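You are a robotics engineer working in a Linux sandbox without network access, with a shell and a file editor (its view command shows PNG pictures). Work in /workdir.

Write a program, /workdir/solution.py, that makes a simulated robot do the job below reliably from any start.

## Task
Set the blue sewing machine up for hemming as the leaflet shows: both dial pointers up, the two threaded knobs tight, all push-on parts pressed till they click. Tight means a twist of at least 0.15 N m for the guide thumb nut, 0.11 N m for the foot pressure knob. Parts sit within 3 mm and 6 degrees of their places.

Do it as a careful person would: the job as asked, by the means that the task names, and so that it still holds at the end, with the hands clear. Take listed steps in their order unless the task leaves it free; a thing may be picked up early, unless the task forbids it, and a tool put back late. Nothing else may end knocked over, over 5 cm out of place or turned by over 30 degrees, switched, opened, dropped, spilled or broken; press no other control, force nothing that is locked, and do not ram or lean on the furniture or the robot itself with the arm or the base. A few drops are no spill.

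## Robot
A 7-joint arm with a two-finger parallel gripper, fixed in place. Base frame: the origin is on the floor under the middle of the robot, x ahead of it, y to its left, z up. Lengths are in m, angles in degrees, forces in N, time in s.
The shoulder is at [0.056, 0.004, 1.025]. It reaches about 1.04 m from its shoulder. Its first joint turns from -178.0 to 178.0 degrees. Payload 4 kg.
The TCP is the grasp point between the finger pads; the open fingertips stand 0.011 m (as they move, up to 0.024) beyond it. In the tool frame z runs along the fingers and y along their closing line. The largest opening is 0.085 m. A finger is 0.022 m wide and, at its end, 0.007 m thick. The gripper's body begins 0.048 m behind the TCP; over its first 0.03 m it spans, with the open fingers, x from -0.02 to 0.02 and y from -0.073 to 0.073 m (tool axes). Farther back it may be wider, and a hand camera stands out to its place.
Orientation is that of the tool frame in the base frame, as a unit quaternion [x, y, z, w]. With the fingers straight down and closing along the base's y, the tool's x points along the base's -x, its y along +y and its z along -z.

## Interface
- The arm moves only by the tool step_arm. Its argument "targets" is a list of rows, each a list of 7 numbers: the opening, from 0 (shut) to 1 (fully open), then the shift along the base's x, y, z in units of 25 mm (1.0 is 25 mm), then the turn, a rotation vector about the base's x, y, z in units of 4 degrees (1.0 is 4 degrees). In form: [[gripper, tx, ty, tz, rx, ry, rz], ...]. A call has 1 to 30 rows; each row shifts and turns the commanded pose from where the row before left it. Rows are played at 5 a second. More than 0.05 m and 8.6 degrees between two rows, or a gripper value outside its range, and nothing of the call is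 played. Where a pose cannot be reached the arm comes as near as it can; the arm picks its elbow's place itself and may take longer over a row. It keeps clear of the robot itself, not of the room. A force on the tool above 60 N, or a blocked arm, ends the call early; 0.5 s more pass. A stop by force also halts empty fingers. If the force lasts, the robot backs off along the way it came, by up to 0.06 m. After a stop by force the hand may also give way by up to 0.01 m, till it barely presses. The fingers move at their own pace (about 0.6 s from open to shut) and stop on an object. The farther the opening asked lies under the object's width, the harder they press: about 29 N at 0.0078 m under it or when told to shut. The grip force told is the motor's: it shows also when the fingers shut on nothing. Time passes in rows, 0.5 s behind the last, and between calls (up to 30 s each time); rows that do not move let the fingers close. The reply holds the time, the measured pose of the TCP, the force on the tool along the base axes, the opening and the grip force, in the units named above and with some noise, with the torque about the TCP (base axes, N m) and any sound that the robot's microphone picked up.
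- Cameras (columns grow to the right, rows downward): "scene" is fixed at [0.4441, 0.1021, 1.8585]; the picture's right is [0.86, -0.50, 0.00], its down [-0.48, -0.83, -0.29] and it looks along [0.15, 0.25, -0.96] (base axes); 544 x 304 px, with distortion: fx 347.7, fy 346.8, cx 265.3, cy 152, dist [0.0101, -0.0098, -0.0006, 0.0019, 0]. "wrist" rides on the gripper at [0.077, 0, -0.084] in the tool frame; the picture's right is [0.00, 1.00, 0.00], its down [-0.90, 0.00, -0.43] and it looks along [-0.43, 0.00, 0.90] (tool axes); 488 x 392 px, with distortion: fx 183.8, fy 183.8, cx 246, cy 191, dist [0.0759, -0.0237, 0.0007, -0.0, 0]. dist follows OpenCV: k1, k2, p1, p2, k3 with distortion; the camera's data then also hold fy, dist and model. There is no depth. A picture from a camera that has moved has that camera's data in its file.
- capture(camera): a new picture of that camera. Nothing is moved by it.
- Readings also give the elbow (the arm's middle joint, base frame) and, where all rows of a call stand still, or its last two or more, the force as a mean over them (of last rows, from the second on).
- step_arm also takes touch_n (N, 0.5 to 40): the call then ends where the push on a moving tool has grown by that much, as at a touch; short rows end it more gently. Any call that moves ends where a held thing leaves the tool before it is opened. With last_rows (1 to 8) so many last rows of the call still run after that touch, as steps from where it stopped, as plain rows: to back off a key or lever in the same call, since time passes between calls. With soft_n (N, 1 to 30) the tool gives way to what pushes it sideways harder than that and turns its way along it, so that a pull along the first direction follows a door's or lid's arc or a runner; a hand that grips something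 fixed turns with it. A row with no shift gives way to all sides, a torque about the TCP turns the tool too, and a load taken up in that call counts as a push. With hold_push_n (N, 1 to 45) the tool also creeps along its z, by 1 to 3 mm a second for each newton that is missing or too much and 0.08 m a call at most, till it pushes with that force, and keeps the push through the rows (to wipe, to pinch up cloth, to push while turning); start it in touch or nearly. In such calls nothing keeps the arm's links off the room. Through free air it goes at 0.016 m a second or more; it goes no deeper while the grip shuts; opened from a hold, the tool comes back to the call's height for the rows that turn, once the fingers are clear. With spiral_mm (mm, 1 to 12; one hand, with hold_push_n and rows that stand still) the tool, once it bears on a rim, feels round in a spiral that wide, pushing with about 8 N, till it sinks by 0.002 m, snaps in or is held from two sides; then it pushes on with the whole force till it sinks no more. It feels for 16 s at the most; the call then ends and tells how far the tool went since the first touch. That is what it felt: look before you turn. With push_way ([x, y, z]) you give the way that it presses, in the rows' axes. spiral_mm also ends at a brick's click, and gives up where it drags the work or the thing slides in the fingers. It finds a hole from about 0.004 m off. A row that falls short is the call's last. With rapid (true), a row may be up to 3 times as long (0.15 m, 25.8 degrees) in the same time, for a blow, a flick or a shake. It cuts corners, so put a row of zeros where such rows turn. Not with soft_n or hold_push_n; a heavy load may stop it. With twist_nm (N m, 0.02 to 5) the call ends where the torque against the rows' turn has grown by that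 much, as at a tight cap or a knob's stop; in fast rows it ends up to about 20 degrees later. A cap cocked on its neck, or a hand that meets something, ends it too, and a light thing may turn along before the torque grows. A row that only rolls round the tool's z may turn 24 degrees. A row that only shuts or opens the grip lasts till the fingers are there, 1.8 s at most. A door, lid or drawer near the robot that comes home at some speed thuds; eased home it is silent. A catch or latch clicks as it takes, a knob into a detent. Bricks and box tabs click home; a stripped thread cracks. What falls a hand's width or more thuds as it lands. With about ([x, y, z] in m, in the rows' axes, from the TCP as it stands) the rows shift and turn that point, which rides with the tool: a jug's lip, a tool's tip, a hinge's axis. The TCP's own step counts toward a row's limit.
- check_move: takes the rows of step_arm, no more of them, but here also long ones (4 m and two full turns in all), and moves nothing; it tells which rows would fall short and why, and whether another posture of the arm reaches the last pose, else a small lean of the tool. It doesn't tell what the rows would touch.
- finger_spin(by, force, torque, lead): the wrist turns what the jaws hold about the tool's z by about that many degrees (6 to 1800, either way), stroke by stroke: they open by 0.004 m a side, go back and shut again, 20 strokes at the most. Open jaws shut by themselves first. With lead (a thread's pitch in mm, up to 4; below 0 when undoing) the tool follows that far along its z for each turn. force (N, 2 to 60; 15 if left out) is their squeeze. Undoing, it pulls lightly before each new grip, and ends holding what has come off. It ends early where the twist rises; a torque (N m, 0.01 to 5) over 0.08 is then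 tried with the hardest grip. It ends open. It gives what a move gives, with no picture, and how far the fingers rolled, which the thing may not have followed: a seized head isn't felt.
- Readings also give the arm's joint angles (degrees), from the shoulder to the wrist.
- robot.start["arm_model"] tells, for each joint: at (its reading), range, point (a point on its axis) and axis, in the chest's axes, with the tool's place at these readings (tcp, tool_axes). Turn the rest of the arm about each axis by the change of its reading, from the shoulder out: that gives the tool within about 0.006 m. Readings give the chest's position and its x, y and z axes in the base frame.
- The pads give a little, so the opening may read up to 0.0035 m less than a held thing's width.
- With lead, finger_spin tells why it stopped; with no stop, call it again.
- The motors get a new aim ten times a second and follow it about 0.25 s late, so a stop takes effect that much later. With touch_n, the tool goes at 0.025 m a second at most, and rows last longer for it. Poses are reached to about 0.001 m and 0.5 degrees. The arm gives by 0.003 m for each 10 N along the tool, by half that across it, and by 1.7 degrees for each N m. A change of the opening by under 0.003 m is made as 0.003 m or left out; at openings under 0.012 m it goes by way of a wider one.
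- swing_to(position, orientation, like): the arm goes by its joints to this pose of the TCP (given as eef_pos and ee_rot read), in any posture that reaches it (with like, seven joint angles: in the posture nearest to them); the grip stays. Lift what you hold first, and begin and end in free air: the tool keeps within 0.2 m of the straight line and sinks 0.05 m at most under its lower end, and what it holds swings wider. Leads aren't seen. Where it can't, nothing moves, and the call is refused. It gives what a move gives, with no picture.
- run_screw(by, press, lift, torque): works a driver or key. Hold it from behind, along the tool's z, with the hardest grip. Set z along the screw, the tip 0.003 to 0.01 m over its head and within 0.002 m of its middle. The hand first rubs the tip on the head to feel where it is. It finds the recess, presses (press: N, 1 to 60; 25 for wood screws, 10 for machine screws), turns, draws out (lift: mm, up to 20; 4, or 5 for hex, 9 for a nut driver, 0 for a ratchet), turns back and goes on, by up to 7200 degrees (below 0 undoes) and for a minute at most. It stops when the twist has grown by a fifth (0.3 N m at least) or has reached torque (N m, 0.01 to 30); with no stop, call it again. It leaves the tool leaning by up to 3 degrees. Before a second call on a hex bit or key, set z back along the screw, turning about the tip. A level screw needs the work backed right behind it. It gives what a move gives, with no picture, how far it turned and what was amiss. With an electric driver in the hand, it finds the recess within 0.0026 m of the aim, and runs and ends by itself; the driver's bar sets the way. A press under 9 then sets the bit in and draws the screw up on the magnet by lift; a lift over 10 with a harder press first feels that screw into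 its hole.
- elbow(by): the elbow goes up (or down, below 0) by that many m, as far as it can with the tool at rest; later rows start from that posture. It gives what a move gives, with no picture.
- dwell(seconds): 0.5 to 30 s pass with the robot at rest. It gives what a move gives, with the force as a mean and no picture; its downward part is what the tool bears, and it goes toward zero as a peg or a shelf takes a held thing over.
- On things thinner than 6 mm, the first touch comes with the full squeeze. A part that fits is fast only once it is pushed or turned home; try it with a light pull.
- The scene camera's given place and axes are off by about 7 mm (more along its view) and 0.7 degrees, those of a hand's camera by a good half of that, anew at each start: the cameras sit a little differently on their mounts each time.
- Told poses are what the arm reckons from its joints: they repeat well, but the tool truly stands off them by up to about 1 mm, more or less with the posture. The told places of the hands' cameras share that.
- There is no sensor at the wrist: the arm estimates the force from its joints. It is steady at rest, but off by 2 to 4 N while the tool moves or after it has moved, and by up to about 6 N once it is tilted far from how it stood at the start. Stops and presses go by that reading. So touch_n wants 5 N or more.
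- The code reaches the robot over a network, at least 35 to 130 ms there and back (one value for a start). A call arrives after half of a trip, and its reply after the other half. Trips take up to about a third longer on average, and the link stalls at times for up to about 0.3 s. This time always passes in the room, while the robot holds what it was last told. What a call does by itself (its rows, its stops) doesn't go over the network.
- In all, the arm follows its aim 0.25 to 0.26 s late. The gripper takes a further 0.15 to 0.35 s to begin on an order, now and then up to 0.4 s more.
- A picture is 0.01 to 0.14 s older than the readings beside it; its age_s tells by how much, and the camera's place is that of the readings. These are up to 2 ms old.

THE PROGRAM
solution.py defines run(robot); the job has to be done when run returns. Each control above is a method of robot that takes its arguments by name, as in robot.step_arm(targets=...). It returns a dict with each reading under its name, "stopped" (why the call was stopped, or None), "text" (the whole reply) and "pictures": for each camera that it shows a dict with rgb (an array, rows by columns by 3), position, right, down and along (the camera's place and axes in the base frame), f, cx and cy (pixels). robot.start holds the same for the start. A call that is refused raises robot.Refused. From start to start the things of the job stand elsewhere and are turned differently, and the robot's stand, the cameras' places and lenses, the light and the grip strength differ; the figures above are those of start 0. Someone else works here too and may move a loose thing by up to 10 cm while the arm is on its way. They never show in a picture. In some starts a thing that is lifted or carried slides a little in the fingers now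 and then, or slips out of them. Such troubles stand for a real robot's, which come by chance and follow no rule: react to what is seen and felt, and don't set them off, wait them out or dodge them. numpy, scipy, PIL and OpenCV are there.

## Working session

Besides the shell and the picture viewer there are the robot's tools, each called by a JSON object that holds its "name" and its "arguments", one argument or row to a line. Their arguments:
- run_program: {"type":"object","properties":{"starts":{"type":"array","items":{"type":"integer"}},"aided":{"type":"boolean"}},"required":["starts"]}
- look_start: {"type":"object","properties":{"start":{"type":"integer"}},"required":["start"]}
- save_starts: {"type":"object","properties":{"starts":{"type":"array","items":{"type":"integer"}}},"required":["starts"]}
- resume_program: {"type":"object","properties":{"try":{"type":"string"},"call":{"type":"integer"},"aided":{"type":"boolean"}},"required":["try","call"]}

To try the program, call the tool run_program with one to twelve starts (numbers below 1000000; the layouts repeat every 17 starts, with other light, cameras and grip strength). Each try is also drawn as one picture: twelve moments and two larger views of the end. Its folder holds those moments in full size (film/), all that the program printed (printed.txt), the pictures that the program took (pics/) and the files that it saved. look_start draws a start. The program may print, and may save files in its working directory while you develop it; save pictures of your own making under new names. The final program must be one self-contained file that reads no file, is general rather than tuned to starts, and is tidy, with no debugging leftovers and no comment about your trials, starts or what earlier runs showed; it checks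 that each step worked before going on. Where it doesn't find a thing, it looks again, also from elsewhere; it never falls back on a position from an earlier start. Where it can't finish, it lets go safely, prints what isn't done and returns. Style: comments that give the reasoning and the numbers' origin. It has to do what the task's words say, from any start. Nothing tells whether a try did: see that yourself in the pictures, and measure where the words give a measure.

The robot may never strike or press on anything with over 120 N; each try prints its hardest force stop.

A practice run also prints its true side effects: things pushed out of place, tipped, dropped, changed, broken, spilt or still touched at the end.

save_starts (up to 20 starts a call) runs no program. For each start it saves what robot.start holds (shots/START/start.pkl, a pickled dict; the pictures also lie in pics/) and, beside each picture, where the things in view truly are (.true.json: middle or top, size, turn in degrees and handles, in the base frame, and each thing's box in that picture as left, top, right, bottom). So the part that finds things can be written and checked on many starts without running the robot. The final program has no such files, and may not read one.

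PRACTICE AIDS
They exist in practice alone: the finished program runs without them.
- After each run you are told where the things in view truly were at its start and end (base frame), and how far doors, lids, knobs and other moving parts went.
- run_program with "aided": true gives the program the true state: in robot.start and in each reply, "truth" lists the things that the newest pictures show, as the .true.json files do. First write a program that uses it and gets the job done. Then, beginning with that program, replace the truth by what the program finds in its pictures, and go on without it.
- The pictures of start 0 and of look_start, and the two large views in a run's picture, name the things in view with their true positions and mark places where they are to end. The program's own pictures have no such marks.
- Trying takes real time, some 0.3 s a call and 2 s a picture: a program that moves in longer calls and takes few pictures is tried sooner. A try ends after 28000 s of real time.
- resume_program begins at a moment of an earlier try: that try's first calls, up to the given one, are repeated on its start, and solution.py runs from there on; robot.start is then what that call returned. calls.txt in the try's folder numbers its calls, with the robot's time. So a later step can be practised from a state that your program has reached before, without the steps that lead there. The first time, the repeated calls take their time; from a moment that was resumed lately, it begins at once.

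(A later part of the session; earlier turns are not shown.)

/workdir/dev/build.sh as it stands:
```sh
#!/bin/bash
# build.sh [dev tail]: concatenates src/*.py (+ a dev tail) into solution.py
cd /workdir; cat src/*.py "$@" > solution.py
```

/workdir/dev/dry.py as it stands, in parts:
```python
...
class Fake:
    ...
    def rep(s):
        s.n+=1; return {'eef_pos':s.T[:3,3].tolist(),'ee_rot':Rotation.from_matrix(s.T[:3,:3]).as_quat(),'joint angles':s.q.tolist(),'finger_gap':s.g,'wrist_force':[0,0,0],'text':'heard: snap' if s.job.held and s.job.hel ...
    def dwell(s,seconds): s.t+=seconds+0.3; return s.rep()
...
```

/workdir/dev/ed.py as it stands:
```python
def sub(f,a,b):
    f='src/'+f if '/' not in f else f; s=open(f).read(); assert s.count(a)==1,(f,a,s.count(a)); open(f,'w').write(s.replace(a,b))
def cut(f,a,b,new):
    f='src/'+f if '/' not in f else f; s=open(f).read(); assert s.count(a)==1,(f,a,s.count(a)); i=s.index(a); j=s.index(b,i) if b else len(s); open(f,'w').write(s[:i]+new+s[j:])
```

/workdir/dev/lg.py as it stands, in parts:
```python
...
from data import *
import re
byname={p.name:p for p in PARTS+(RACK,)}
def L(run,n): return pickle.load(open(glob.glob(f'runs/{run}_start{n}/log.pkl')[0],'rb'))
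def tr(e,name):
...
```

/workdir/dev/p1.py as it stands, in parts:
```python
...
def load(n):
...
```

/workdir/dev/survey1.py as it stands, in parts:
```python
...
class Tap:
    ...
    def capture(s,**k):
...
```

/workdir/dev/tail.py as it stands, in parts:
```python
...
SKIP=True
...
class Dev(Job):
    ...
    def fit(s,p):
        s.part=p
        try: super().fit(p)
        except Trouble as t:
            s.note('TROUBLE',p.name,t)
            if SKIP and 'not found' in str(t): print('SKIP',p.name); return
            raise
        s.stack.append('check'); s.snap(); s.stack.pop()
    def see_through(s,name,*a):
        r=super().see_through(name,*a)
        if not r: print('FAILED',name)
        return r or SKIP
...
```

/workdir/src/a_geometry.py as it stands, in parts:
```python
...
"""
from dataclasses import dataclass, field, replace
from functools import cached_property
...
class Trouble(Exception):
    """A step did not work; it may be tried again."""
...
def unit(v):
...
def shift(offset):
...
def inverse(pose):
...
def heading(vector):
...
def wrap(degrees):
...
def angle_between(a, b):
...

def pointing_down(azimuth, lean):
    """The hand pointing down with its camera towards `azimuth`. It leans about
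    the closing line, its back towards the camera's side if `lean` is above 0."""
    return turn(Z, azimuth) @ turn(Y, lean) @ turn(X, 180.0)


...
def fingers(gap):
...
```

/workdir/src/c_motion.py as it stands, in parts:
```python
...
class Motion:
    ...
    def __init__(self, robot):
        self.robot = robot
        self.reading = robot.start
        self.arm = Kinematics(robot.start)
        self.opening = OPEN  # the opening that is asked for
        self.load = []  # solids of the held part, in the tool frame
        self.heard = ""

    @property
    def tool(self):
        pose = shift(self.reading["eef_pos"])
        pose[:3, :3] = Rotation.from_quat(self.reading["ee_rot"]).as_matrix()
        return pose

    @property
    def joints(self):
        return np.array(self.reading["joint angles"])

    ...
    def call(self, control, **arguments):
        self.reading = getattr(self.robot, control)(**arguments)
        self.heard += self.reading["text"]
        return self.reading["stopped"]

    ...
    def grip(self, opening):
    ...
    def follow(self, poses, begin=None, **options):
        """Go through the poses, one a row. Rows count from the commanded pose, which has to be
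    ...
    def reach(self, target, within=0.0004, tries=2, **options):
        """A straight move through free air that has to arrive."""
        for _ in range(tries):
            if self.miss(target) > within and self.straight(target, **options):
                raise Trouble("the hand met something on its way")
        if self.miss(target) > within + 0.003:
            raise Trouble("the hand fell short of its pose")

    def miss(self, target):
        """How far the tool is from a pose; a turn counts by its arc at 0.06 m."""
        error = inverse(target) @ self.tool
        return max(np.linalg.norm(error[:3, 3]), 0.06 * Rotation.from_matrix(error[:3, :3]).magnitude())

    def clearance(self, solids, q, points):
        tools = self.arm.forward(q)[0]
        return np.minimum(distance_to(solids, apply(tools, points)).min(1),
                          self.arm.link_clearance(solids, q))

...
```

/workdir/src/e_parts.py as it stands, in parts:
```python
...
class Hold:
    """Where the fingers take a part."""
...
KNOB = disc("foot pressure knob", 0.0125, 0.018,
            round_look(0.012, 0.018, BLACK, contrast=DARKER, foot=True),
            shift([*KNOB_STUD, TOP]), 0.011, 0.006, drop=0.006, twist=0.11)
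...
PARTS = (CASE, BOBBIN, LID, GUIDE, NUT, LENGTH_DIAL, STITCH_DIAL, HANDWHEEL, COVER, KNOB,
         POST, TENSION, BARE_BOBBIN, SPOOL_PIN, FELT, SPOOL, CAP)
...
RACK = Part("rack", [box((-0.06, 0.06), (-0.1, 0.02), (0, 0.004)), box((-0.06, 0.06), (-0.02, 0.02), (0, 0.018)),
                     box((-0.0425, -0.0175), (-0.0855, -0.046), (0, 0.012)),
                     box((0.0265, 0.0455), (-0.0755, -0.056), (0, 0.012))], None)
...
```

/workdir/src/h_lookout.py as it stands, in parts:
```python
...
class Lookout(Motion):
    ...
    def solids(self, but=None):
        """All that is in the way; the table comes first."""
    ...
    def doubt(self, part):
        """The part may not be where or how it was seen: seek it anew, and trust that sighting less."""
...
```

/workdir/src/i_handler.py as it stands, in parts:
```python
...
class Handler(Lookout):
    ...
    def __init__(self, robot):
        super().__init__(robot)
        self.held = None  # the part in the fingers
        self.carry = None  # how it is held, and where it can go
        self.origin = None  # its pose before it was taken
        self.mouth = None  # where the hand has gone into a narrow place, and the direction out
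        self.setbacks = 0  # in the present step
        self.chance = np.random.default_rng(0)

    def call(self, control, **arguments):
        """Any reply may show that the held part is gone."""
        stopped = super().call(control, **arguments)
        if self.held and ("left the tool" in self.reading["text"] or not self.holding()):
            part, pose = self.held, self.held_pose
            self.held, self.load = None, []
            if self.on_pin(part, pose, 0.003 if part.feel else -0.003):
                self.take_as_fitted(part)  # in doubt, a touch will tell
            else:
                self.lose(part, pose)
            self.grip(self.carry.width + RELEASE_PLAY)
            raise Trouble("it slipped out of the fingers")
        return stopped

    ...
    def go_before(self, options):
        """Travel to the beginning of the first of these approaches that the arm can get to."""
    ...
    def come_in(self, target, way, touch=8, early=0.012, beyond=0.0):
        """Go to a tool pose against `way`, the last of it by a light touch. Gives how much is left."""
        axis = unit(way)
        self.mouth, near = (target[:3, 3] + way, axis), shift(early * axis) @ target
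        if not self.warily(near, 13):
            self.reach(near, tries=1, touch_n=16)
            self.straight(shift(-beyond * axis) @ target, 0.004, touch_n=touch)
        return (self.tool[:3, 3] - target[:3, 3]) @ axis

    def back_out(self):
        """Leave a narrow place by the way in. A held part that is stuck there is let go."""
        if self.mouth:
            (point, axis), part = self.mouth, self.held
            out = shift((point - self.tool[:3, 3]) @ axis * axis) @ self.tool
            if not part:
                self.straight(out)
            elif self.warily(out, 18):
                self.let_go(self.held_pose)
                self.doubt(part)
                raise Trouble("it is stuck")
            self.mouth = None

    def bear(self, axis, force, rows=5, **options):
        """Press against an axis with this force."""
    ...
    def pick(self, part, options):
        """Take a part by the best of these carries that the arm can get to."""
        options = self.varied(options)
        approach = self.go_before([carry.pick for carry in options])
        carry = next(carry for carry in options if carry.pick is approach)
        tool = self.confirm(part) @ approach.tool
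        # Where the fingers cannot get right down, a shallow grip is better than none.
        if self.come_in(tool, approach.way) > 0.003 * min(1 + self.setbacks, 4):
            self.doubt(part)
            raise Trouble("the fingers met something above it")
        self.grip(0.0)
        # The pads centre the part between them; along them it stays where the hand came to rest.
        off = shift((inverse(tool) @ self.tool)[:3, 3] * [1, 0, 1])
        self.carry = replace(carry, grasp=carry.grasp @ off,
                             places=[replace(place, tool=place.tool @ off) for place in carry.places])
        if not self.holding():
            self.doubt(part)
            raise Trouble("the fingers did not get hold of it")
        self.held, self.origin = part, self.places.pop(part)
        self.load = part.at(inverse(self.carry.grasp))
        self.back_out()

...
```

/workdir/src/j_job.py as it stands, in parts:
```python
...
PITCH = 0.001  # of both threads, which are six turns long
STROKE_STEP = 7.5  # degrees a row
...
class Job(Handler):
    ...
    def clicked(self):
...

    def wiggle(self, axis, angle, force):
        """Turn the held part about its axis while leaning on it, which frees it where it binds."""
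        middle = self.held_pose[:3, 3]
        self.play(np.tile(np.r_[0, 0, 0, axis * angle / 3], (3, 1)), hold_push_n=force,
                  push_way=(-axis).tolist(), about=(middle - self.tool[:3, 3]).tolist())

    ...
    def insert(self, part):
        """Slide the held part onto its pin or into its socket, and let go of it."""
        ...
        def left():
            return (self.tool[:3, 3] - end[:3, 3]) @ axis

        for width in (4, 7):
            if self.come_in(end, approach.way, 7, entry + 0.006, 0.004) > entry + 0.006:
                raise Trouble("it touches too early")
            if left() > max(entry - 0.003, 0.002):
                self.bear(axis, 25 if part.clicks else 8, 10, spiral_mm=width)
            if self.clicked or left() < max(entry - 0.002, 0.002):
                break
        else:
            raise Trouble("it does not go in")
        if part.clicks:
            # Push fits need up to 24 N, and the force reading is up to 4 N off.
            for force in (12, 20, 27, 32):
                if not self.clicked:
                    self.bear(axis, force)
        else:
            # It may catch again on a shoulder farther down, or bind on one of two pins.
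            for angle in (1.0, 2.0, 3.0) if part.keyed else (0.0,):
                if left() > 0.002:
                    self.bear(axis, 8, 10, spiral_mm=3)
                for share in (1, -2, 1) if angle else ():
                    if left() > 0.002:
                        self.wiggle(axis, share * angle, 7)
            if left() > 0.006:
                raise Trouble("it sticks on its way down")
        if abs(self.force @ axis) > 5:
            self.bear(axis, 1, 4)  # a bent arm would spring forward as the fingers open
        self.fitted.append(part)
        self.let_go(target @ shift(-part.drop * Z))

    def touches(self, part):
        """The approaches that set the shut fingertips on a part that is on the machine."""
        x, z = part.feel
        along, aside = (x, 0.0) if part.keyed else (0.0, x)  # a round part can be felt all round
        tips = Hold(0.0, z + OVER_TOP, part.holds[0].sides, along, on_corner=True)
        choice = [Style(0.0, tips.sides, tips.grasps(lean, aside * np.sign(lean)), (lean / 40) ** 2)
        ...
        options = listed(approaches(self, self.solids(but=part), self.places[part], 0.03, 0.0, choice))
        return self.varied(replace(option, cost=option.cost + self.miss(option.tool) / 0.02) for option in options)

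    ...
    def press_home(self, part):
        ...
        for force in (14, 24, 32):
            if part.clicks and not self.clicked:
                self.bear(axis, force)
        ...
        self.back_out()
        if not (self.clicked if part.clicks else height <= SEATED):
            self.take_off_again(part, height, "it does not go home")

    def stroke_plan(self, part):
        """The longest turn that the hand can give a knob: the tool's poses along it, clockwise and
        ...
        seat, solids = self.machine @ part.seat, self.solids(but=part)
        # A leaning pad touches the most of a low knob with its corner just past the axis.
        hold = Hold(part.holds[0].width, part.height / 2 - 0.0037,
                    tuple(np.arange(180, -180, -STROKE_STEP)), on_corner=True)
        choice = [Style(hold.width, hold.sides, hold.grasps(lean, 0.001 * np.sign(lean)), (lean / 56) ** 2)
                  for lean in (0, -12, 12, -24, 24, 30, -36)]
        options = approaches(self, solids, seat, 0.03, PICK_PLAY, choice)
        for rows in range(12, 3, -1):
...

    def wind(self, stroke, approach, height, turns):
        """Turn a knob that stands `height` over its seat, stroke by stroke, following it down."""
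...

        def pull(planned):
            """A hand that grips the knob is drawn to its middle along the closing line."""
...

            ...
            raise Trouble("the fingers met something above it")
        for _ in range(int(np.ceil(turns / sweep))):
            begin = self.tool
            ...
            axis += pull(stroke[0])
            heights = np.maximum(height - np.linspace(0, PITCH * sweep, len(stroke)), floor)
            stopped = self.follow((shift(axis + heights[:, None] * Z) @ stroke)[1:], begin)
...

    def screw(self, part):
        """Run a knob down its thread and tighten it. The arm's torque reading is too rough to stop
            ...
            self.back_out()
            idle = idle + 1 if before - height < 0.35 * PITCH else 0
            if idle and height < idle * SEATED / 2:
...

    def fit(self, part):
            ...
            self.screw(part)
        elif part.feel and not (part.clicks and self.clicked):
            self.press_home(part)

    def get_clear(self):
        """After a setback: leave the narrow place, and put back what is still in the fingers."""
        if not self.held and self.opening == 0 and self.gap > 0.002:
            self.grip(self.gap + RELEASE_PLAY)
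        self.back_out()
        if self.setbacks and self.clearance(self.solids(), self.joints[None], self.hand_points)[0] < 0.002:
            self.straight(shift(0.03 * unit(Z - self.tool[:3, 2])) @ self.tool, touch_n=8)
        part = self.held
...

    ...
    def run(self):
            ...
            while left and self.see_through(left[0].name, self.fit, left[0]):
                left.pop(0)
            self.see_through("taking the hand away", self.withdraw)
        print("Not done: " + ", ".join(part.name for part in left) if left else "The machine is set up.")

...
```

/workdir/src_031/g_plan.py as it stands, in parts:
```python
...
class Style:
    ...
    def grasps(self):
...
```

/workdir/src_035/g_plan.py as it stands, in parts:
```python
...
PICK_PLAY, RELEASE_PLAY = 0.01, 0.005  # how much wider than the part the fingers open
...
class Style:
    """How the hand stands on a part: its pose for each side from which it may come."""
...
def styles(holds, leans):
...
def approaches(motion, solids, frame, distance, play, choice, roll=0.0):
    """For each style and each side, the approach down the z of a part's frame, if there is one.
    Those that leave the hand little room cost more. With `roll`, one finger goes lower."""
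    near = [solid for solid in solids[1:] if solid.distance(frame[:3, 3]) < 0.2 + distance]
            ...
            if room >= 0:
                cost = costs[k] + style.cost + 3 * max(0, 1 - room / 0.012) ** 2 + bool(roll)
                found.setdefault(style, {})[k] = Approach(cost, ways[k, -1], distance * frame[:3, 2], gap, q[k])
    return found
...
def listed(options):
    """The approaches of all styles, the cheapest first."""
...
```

```bash
cd /workdir && cp -r src src_040 && cat > /tmp/e3.py <<'EOF'
import sys; sys.path.insert(0,'dev')
from ed import *
H='src/i_handler.py'; L='src/h_lookout.py'; J='src/j_job.py'; G='src/g_plan.py'; M='src/c_motion.py'; A='src/a_geometry.py'
sub(A,'from dataclasses import','import re\nfrom dataclasses import')
sub(A,'''def pointing_down(''','''def apart(a, b):
    """How far two poses are from each other; a turn counts by its arc at 0.06 m."""
    error = inverse(a) @ b
    return max(np.linalg.norm(error[:3, 3]), 0.06 * Rotation.from_matrix(error[:3, :3]).magnitude())


def pointing_down(''')
cut(M,'    def miss(self','    def clearance(','')
s=open(M).read().replace('self.miss(target)','apart(self.tool, target)'); open(M,'w').write(s)
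sub(J,'self.miss(option.tool)','apart(self.tool, option.tool)')
sub(M,'''        self.heard = ""
''','''        self.dead_ends = []  # tool poses at which something has gone wrong
''')
sub(M,'''        self.heard += self.reading["text"]
''','')
sub(G,'''    Those that leave the hand little room cost more. With `roll`, one finger goes lower."""''','''    Those that leave the hand little room, or have failed, cost more. With `roll`, one finger goes lower."""''')
sub(G,'''                cost = costs[k] + style.cost + 3 * max(0, 1 - room / 0.012) ** 2 + bool(roll)
''','''                cost = (costs[k] + style.cost + bool(roll) + np.interp(room, (0, 0.002, 0.006, 0.012), (5, 2, 0.75, 0))
                        + 3 * sum(apart(ways[k, -1], tool) < 0.004 for tool in motion.dead_ends))
''')
sub(H,'''        self.mouth = None  # where the hand has gone into a narrow place, and the direction out
''','''        self.inside = None  # in a narrow place: the pose that the hand came for, and the way out
        self.clicked = set()  # the parts that have clicked home
''')
sub(H,'''        """Any reply may show that the held part is gone."""
        stopped = super().call(control, **arguments)
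''','''        """Any reply may tell that a part has clicked, has popped off, or has left the fingers."""
        stopped = super().call(control, **arguments)
        for sound in re.findall(r"\\b(snap|pop)\\b", self.reading["text"]):
            sources = [part for part in PARTS if part.clicks and part in (self.held, *self.fitted)
                       and (part in self.clicked) == (sound == "pop")]
            sources.sort(key=lambda part: np.linalg.norm((self.machine @ part.seat - self.tool)[:3, 3]))
            self.clicked ^= set(sources[:1])
''')
sub(H,'''        axis = unit(way)
        self.mouth, near = (target[:3, 3] + way, axis), shift(early * axis) @ target
''','''        axis, self.inside = unit(way), (target, way)
        near = shift(early * axis) @ target
''')
sub(H,'''        if self.mouth:
            (point, axis), part = self.mouth, self.held
            out = shift((point - self.tool[:3, 3]) @ axis * axis) @ self.tool
''','''        if self.inside:
            (target, way), part = self.inside, self.held
            out = shift(way + (target - self.tool)[:3, 3] @ unit(way) * unit(way)) @ self.tool
''')
sub(H,"            self.mouth = None\n","            self.inside = None\n")
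sub(H,'''        # Where the fingers cannot get right down, a shallow grip is better than none.
        if self.come_in(tool, approach.way) > 0.003 * min(1 + self.setbacks, 4):
            self.doubt(part)
            raise''','''        left = self.come_in(tool, approach.way)
        if left > 0.003 * min(1 + self.setbacks, 4):  # in the end, a shallow grip is better than none
            if left < part.height + 0.005:
                self.doubt(part)
            raise''')
# job
cut(J,'    @property\n    def clicked','    def wiggle','')
sub(J,"if self.clicked or left() <","if part in self.clicked or left() <")
sub(J,'''                if not self.clicked:
                    self.bear(axis, force)
        else:''','''                if part not in self.clicked:
                    self.bear(axis, force)
        else:''')
sub(J,'''        if abs(self.force @ axis) > 5:
            self.bear(axis, 1, 4)  # a bent arm would spring forward as the fingers open
''','''        # A bent arm would spring forward as the fingers open, but a pull would undo a click.
        rest = 5 if part.clicks else 1
        if self.force @ axis > rest + 4:
            self.bear(axis, rest, 4)
''')
sub(J,"if part.clicks and not self.clicked:","if part.clicks and part not in self.clicked:")
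sub(J,"if not (self.clicked if part.clicks","if not (part in self.clicked if part.clicks")
sub(J,"elif part.feel and not (part.clicks and self.clicked):","elif part.feel and part not in self.clicked:")
sub(J,'''        # A leaning pad touches the most of a low knob with its corner just past the axis.
        hold = Hold(part.holds[0].width, part.height / 2 - 0.0037,
                    tuple(np.arange(180, -180, -STROKE_STEP)), on_corner=True)
        choice = [Style(hold.width, hold.sides, hold.grasps(lean, 0.001 * np.sign(lean)), (lean / 56) ** 2)
                  for lean in (0, -12, 12, -24, 24, 30, -36)]
''','''        # Pads that slip on a knob wander by some millimetres, so it has to lie well inside them: at
        # their middle or, if they lean much, over their lowest corner.
        hold = Hold(part.holds[0].width, part.height / 2 - 0.0037, tuple(np.arange(180, -180, -STROKE_STEP)))
        choice = [Style(hold.width, hold.sides,
                        replace(hold, on_corner=abs(lean) > 25).grasps(lean, 0.001 * np.sign(lean)), (lean / 56) ** 2)
                  for lean in (0, -12, 12, -24, 24, 30, -36)]
''')
cut(J,'        for _ in range(int(np.ceil(turns / sweep))):','    def screw(','''        reached = 0
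        for _ in range(int(np.ceil(turns / sweep))):
            if reached:
                self.follow(shift(axis + height * Z) @ stroke[np.r_[reached:0:-1, 0, 0]])
            begin = self.tool
            self.grip(0.0)
            axis += pull(stroke[0])
            gap, heights = self.gap, np.maximum(height - np.linspace(0, PITCH * sweep, len(stroke)), floor)
            stopped = self.follow((shift(axis + heights[:, None] * Z) @ stroke)[1:], begin)
            if stopped and "left the tool" not in stopped:  # pads that slip may be taken for a loss
                raise Trouble("the hand was stopped as it turned")
            if max(abs(self.gap - gap), abs(gap + PICK_PLAY - approach.gap) / 2) > 0.0015:
                raise Trouble("the pads did not keep hold of it")
            reached = np.argmin([angle_between(pose[:3, 1], self.tool[:3, 1]) for pose in stroke])
            axis += pull(stroke[reached])
            height = heights[reached]
            self.grip(approach.gap)
        self.back_out()

''')
sub(J,"idle = idle + 1 if before - height < 0.35 * PITCH else 0","idle = idle + 1 if abs(before - height) < 0.35 * PITCH else 0")
sub(J,'''        if not self.held and self.opening == 0 and self.gap > 0.002:
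            self.grip(self.gap + RELEASE_PLAY)
''','''        if not self.held and self.opening == 0 and self.gap > 0.002:
            self.grip(self.gap + PICK_PLAY)
        if self.inside:
            self.dead_ends.append(self.inside[0])
''')
sub(J,'''        self.heard = ""
''','')
sub(J,'''                left.pop(0)
''','''                # A part that has popped off again meanwhile comes next.
                left = [part for part in PARTS if part in left[1:] or part.clicks and part not in self.clicked]
''')
sub('dev/dry.py',"s.job.mouth","s.job.inside")
sub('dev/tail.py',"            if SKIP and 'not found' in str(t): print('SKIP',p.name); return","            if SKIP and 'not found' in str(t): print('SKIP',p.name); s.clicked.add(p); return")
sub('dev/tail.py',"        if not r: print('FAILED',name)","        if not r: print('FAILED',name); s.clicked|={p for p in PARTS if p.name==name}")
EOF
python3 /tmp/e3.py && grep -n "mouth\|heard\|\.miss" src/*; sed -n '/def wind/,/def screw/p' src/j_job.py; grep -n -B1 -A1 "step_arm" runs/040_start68/calls.txt | head -8; python3 - <<'EOF'
import pickle
d=pickle.load(open('/workdir/runs/040_start68/log.pkl','rb'))
print(d['log'][20]['truth'][0])
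for n in ('guide thumb nut','foot pressure knob'):
    print([(c['t'],c['stack']) for c in d['calls'] if c['part']==n and 'insert' in c['stack']][-1])
EOF
```

```text
    def wind(self, stroke, approach, height, turns):
        """Turn a knob that stands `height` over its seat, stroke by stroke, following it down."""
        sweep, floor = STROKE_STEP * (len(stroke) - 1) / 360, min(height, 0.0)
        axis = np.zeros(3)  # where the knob is felt to be, against where it is thought to be

        def pull(planned):
            """A hand that grips the knob is drawn to its middle along the closing line."""
            closing = unit(planned[:3, 1] * [1, 1, 0])
            return closing * np.clip(closing @ (self.tool[:3, 3] - planned[:3, 3] - axis), -0.002, 0.002)

        self.go_before([approach])
        if self.come_in(shift(height * Z) @ stroke[0], approach.way) > 0.004:
            raise Trouble("the fingers met something above it")
        reached = 0
        for _ in range(int(np.ceil(turns / sweep))):
            if reached:
                self.follow(shift(axis + height * Z) @ stroke[np.r_[reached:0:-1, 0, 0]])
            begin = self.tool
            self.grip(0.0)
            axis += pull(stroke[0])
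            gap, heights = self.gap, np.maximum(height - np.linspace(0, PITCH * sweep, len(stroke)), floor)
            stopped = self.follow((shift(axis + heights[:, None] * Z) @ stroke)[1:], begin)
            if stopped and "left the tool" not in stopped:  # pads that slip may be taken for a loss
                raise Trouble("the hand was stopped as it turned")
            if max(abs(self.gap - gap), abs(gap + PICK_PLAY - approach.gap) / 2) > 0.0015:
                raise Trouble("the pads did not keep hold of it")
            reached = np.argmin([angle_between(pose[:3, 1], self.tool[:3, 1]) for pose in stroke])
            axis += pull(stroke[reached])
            height = heights[reached]
            self.grip(approach.gap)
        self.back_out()

    def screw(self, part):
8-8 17.5 s swing_to
9:9 18.3 s step_arm
10:10 19.0 s step_arm
11-11 20.1 s dwell
--
14-14 25.8 s swing_to
15:15 26.5 s step_arm
16:16 27.3 s step_arm
{'name': 'bobbin case', 'centre': [0.464, 0.323, 0.783], 'size': [0.032, 0.032, 0.014], 'yaw': -9.0, 'tilt': 0, 'foot_top_z': [0.776, 0.791]}
(505.3, 's/insert')
(1247.9, 's/insert')
```

```bash
cd /workdir && export OMP_NUM_THREADS=1 OPENBLAS_NUM_THREADS=1 && python3 - <<'EOF'
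import sys; sys.path.insert(0,'dev')
from ed import *
J='src/j_job.py'
sub(J,"gap, heights = self.gap, np.maximum(","heights = np.maximum(")
sub(J,"if max(abs(self.gap - gap), abs(gap + PICK_PLAY - approach.gap) / 2) > 0.0015:","if abs(self.gap + PICK_PLAY - approach.gap) > 0.002:")
EOF
grep -n " 505.3 s\| 1247.9 s" runs/040_start68/calls.txt; head -3 runs/040_start68/calls.txt; cat > dev/mkres.py <<'EOF'
# mkres.py run start time : state of a logged try at that time, as literals -> dev/res_state.py
import sys; sys.path.insert(0,'dev')
from lg import *
d=L(*sys.argv[1:3]); t=float(sys.argv[3]); e=[e for e in d['log'] if e['reading']['time_s']>t][0]
st={k:d['start'][k] for k in ('arm_model','chest position')}
open('dev/res_state.py','w').write(f"\nSTATE={dict(machine=d['machine'].tolist(),mount=d['mount'].tolist(),table=d['table'].tolist(),places={k:v.tolist() for k,v in e['places'].items()},fitted=e['fitted'],start=st)!r}\n")
print(e['tag'],e['fitted'])
EOF
python3 dev/mkres.py 040 68 1247.9; cat > dev/xtight.py <<'EOF'

class XT(Dev):
    def __init__(s,r):
        r.start.update(STATE['start']); super().__init__(r); by={p.name:p for p in PARTS+(RACK,)}
        s.machine,s.mount,s.table=(np.array(STATE[k]) for k in('machine','mount','table')); s.places={by[k]:np.array(v) for k,v in STATE['places'].items()}; s.fitted=[by[k] for k in STATE['fitted']]
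        s.opening=s.gap; s.squeeze=None; s.show=False
    def yaw(s):
        for cam in ('wrist','scene'):
            t=[t for t in s.robot.r.capture(camera=cam).get('truth') or [] if t['name']==s.part.name]
            if t: return t[0]['yaw']
    def grip(s,o):
        if o==0 and s.squeeze and 'wind' in s.stack: o=s.part.holds[0].width-s.squeeze
        was=s.opening; ff=s.reading['finger_force']; T=s.reading['torque'][2]; g=s.gap; super().grip(o)
        if s.show and o>was and 'wind' in s.stack: print(f"[{ff:.0f}N g{g*1e3:.1f} {T:.2f} {s.yaw()}]",end=' ')
    def run(s):
        p=s.part=s.fitted[-1]; stroke,approach=s.stroke_plan(p); print(len(stroke),angle_between(stroke[0][:3,2],-Z),approach.cost,s.yaw())
        TEST(s,p,stroke,approach)
def TEST(s,p,stroke,approach):
    s.wind(stroke,approach,0.0063,5); print(s.yaw()); s.show=True
    for sq,turns in ((0.002,2),(0.0035,1),(0.005,1),(None,2)):
        s.squeeze=sq; s.wind(stroke,approach,0.0013 if sq==0.002 else 0.0003,turns); print()
    if p is KNOB:
        o=listed(approaches(s,s.solids(but=p),s.places[p],0.03,0.01,styles([Hold(0.025,0.008)],(0,)))); a=s.go_before(o); s.come_in(a.tool,a.way)
        for tq in (0.11,0.15,0.2,0.3):
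            s.call('finger_spin',by=90,force=60,torque=tq,lead=1.0); print(tq,s.calls[-1]['text'],s.yaw())
DEV=XT
EOF
dev/build.sh dev/tail.py dev/res_state.py dev/xtight.py
```

```text
304:304 505.3 s step_arm
700:700 1247.9 s step_arm
1 0.1 s capture
2 2.7 s swing_to
3 5.2 s swing_to
s/check ['bobbin case', 'wound bobbin', 'bobbin cover', 'hem guide', 'guide thumb nut', 'length dial', 'stitch dial', 'small handwheel', 'top cover', 'foot pressure knob']
```

{"name": "resume_program", "arguments": {
  "try": "040_start68",
  "call": 700,
  "aided": true
}}

```text
start 68: the program ran to its end; ended at 1750 s after 263 calls; force stops 0; side effects: none; picture: runs/041_start68/film.png
truly, at the start (base frame, m): bobbin case middle [0.5, 0.193, 0.747], turned -52.0 degrees; wound bobbin middle [0.316, 0.232, 0.746], turned -114.0 degrees; hem guide middle [0.282, 0.324, 0.748], turned -43.0 degrees; top cover middle [0.442, 0.152, 0.746], turned -45.0 degrees; spool felt middle [0.361, 0.395, 0.754], turned -45.0 degrees; hemming thread spool middle [0.757, 0.159, 0.768], turned -158.0 degrees; bare steel bobbin middle [0.621, 0.072, 0.746], turned 153.0 degrees; bobbin cover middle [0.314, 0.442, 0.758], turned -45.0 degrees; guide thumb nut middle [0.614, 0.414, 0.745], turned -27.0 degrees; stitch dial middle [0.649, 0.008, 0.749], turned -11.0 degrees; length dial middle [0.703, 0.099, 0.749], turned -109.0 degrees; small handwheel middle [0.825, 0.207, 0.751], turned 77.0 degrees; foot pressure knob middle [0.366, 0.284, 0.749], turned -101.0 degrees; thread guide post middle [0.356, 0.491, 0.766], turned -45.0 degrees; tension wheel middle [0.35, 0.156, 0.747], turned 55.0 degrees; spool pin middle [0.406, 0.442, 0.791], turned -45.0 degrees
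truly, at the end (base frame, m): hem guide middle [0.512, 0.271, 0.803], turned -45.0 degrees; top cover middle [0.619, 0.279, 0.951], turned -45.0 degrees; spool felt middle [0.361, 0.395, 0.754], turned -45.0 degrees; bare steel bobbin middle [0.621, 0.072, 0.746], turned 153.0 degrees; bobbin cover middle [0.464, 0.322, 0.797], turned 135.0 degrees; guide thumb nut middle [0.513, 0.27, 0.803], turned 29.0 degrees; stitch dial middle [0.635, 0.186, 0.906], turned -45.0 degrees; length dial middle [0.632, 0.183, 0.837], turned -45.0 degrees; small handwheel middle [0.707, 0.187, 0.906], turned -135.0 degrees; foot pressure knob middle [0.517, 0.377, 0.954], turned 20.0 degrees; thread guide post middle [0.356, 0.491, 0.766], turned -45.0 degrees; tension wheel middle [0.35, 0.156, 0.747], turned 55.0 degrees; spool pin middle [0.406, 0.442, 0.791], turned -45.0 degrees; pin rack middle [0.353, 0.438, 0.749], turned -45.0 degrees; leaflet middle [0.788, 0.585, 1.043], turned -44.0 degrees
13 0.0 0.7807467987320926 19.0
13.0
[5N g25.4 0.04 -77.0] [6N g25.4 -0.01 -167.0] [6N g25.4 0.20 104.0] [6N g25.0 0.03 35.0] [7N g25.4 -0.01 29.0] [8N g25.4 0.13 26.0] [8N g25.4 0.00 25.0] [8N g25.4 0.03 25.0] 
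[13N g25.4 0.18 19.0] [14N g25.4 0.04 19.0] [14N g25.4 -0.06 19.0] [14N g25.4 0.34 19.0] 
[17N g25.4 0.02 19.0] [16N g25.4 0.28 19.0] [16N g25.4 0.08 19.0] [16N g25.4 0.13 19.0] 
[28N g25.4 0.08 19.0] [27N g25.4 0.28 19.0] [28N g25.4 0.17 19.0] [28N g25.4 0.28 19.0] [28N g25.4 0.27 19.0] [28N g25.4 0.11 19.0] [28N g25.4 0.30 19.0] [28N g25.4 0.37 19.0] 
0.11 fingers rolled: 1.0 strokes: 2 stopped: the twist at the wrist rose to the torque asked for 22.0
0.15 fingers rolled: 2.0 strokes: 2 stopped: the twist at the wrist rose to the torque asked for 23.0
0.2 fingers rolled: 2.0 strokes: 2 stopped: the twist at the wrist rose to the torque asked for 21.0
0.3 fingers rolled: 29.0 strokes: 2 stopped: the twist at the wrist rose to the torque asked for 20.0
```

```bash
cd /workdir && export OMP_NUM_THREADS=1 OPENBLAS_NUM_THREADS=1; python3 dev/mkres.py 040 68 505.3 && sed -i 's/((0.002,2),(0.0035,1),(0.005,1),(None,2))/((0.0025,2),(0.0038,1),(0.0048,1),(0.0058,1),(0.0068,1),(None,2))/; s/sq==0.002 /sq==0.0025 /' dev/xtight.py && dev/build.sh dev/tail.py dev/res_state.py dev/xtight.py
```

```text
s/check ['bobbin case', 'wound bobbin', 'bobbin cover', 'hem guide', 'guide thumb nut']
```

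{"name": "resume_program", "arguments": {
  "try": "040_start68",
  "call": 304,
  "aided": true
}}

```text
start 68: the program ran to its end; ended at 1085 s after 319 calls; force stops 0; side effects: none; picture: runs/042_start68/film.png
truly, at the start (base frame, m): bobbin case middle [0.5, 0.193, 0.747], turned -52.0 degrees; wound bobbin middle [0.316, 0.232, 0.746], turned -114.0 degrees; hem guide middle [0.282, 0.324, 0.748], turned -43.0 degrees; top cover middle [0.442, 0.152, 0.746], turned -45.0 degrees; spool felt middle [0.361, 0.395, 0.754], turned -45.0 degrees; hemming thread spool middle [0.757, 0.159, 0.768], turned -158.0 degrees; bare steel bobbin middle [0.621, 0.072, 0.746], turned 153.0 degrees; bobbin cover middle [0.314, 0.442, 0.758], turned -45.0 degrees; guide thumb nut middle [0.614, 0.414, 0.745], turned -27.0 degrees; stitch dial middle [0.649, 0.008, 0.749], turned -11.0 degrees; length dial middle [0.703, 0.099, 0.749], turned -109.0 degrees; small handwheel middle [0.825, 0.207, 0.751], turned 77.0 degrees; foot pressure knob middle [0.366, 0.284, 0.749], turned -101.0 degrees; thread guide post middle [0.356, 0.491, 0.766], turned -45.0 degrees; tension wheel middle [0.35, 0.156, 0.747], turned 55.0 degrees; spool pin middle [0.406, 0.442, 0.791], turned -45.0 degrees
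truly, at the end (base frame, m): hem guide middle [0.512, 0.271, 0.803], turned -45.0 degrees; top cover middle [0.442, 0.152, 0.746], turned -45.0 degrees; spool felt middle [0.361, 0.395, 0.754], turned -45.0 degrees; hemming thread spool middle [0.757, 0.159, 0.768], turned -158.0 degrees; bare steel bobbin middle [0.621, 0.072, 0.746], turned 153.0 degrees; bobbin cover middle [0.464, 0.322, 0.797], turned 135.0 degrees; guide thumb nut middle [0.513, 0.27, 0.803], turned 28.0 degrees; stitch dial middle [0.649, 0.008, 0.749], turned -11.0 degrees; length dial middle [0.703, 0.099, 0.749], turned -109.0 degrees; small handwheel middle [0.825, 0.207, 0.751], turned 77.0 degrees; foot pressure knob middle [0.366, 0.284, 0.749], turned -101.0 degrees; thread guide post middle [0.356, 0.491, 0.766], turned -45.0 degrees; spool pin middle [0.406, 0.442, 0.791], turned -45.0 degrees; spool cap middle [0.704, 0.391, 0.747], turned 150.0 degrees; pin rack middle [0.353, 0.438, 0.749], turned -45.0 degrees; leaflet middle [0.788, 0.585, 1.043], turned -44.0 degrees
13 36.0 2.0388512841242967 48.0
39.0
[5N g21.8 0.18 -48.0] [8N g21.8 0.15 -138.0] [8N g21.8 0.12 132.0] [8N g22.2 0.11 47.0] [7N g22.2 0.22 45.0] [7N g22.2 0.26 44.0] [8N g22.2 -0.14 43.0] [8N g21.8 0.31 41.0] 
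[11N g21.8 -0.06 40.0] [12N g22.2 0.18 39.0] [10N g22.2 0.28 39.0] [11N g22.2 -0.09 38.0] 
[15N g22.2 0.14 37.0] [16N g22.2 0.20 36.0] [15N g22.2 0.11 36.0] [15N g22.2 0.11 36.0] 
[16N g22.2 0.00 35.0] [15N g22.2 0.06 35.0] [16N g22.2 -0.21 35.0] [16N g22.2 0.21 35.0] 
[22N g22.2 0.31 33.0] [22N g22.2 0.01 33.0] [21N g22.2 0.18 32.0] [21N g22.2 0.20 32.0] 
[28N g22.2 0.26 31.0] [28N g22.2 0.19 30.0] [28N g22.2 0.32 30.0] [28N g22.2 0.23 30.0] [28N g22.2 0.08 29.0] [28N g22.2 0.17 29.0] [28N g22.2 0.14 28.0] [28N g22.2 0.25 28.0]
```

```bash
cd /workdir && export OMP_NUM_THREADS=1 OPENBLAS_NUM_THREADS=1 && cat > dev/ya.py <<'EOF'
# ya.py runs : how far past its yaw as placed each knob ended (clockwise), by grip
import sys; sys.path.insert(0,'dev')
from lg import *
for name in ('guide thumb nut','foot pressure knob'):
  R=[]
  for f in sorted(sum((glob.glob(f'runs/{r}_start*/log.pkl') for r in sys.argv[1:]),[])):
    d=pickle.load(open(f,'rb'))
    W=[c for c in d['calls'] if c['part']==name and c['stack']=='s/screw/wind']
    if not W: continue
    I=[c for c in d['calls'] if c['part']==name and c['stack']=='s/insert' and c['t']<W[0]['t']][-3]
    P=[c for c in d['calls'] if c['part']==name and c['stack']=='s/pick' and c['t']<I['t']][-2]
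    y0=[tr(e,name) for e in d['log'] if e['reading']['time_s']<P['t'] and tr(e,name)][-1]['yaw']
    y1=[tr(e,name) for e in d['log'] if e['reading']['time_s']>W[-1]['t'] and tr(e,name)]
    if not y1: continue
    placed=y0+heading(I['tool'][:3,1])-heading(P['tool'][:3,1])
    R.append((np.median([c['ff'] for c in W if c['ff']>15]),wrap(placed-y1[-1]['yaw']),wrap(y1[-1]['yaw']-heading(d['machine'][:3,0])),int(f.split('start')[1][:-8])))
  print(name); print(np.array(sorted(R)).round().astype(int).T)
EOF
python3 dev/ya.py 034 040
```

```text
guide thumb nut
[[  27   28   28   29   29   31   31   32   32   33   34   35   35   35   36   37   41   41   42   43   44   45]
 [  16   17   18   18   17   19   20   18   18   19   20   19   18   19   19   19   22   24   26   20   26   22]
 [ 133   76   74  105 -138 -118 -114  161 -162  122 -145   75 -139  131 -145  114  129    0 -151   32 -154  129]
 [  36   40   68   34   38   65   43   64   41   42   63   74   72   70   35   45   37   66   69   39   67   71]]
foot pressure knob
[[  27   28   28   29   29   31   31   32   32   33   34   35   35   35   36   37   41   41   42   43   44   44   45]
 [ -38 -160   -1    1   -1    0   -8    1    1   -5    0    0   -4   -2    0   -4  140  -42   -8   -1   -4   83   -2]
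 [  80 -136   21  155   50    6 -172   70   38  147 -115  156   10  -91  106   18  -36  -40 -126 -160  -49  147  121]
 [  36   68   40   38   34   43   65   41   64   42   63   72   74   70   35   45   37   66   69   39   67   73   71]]
```

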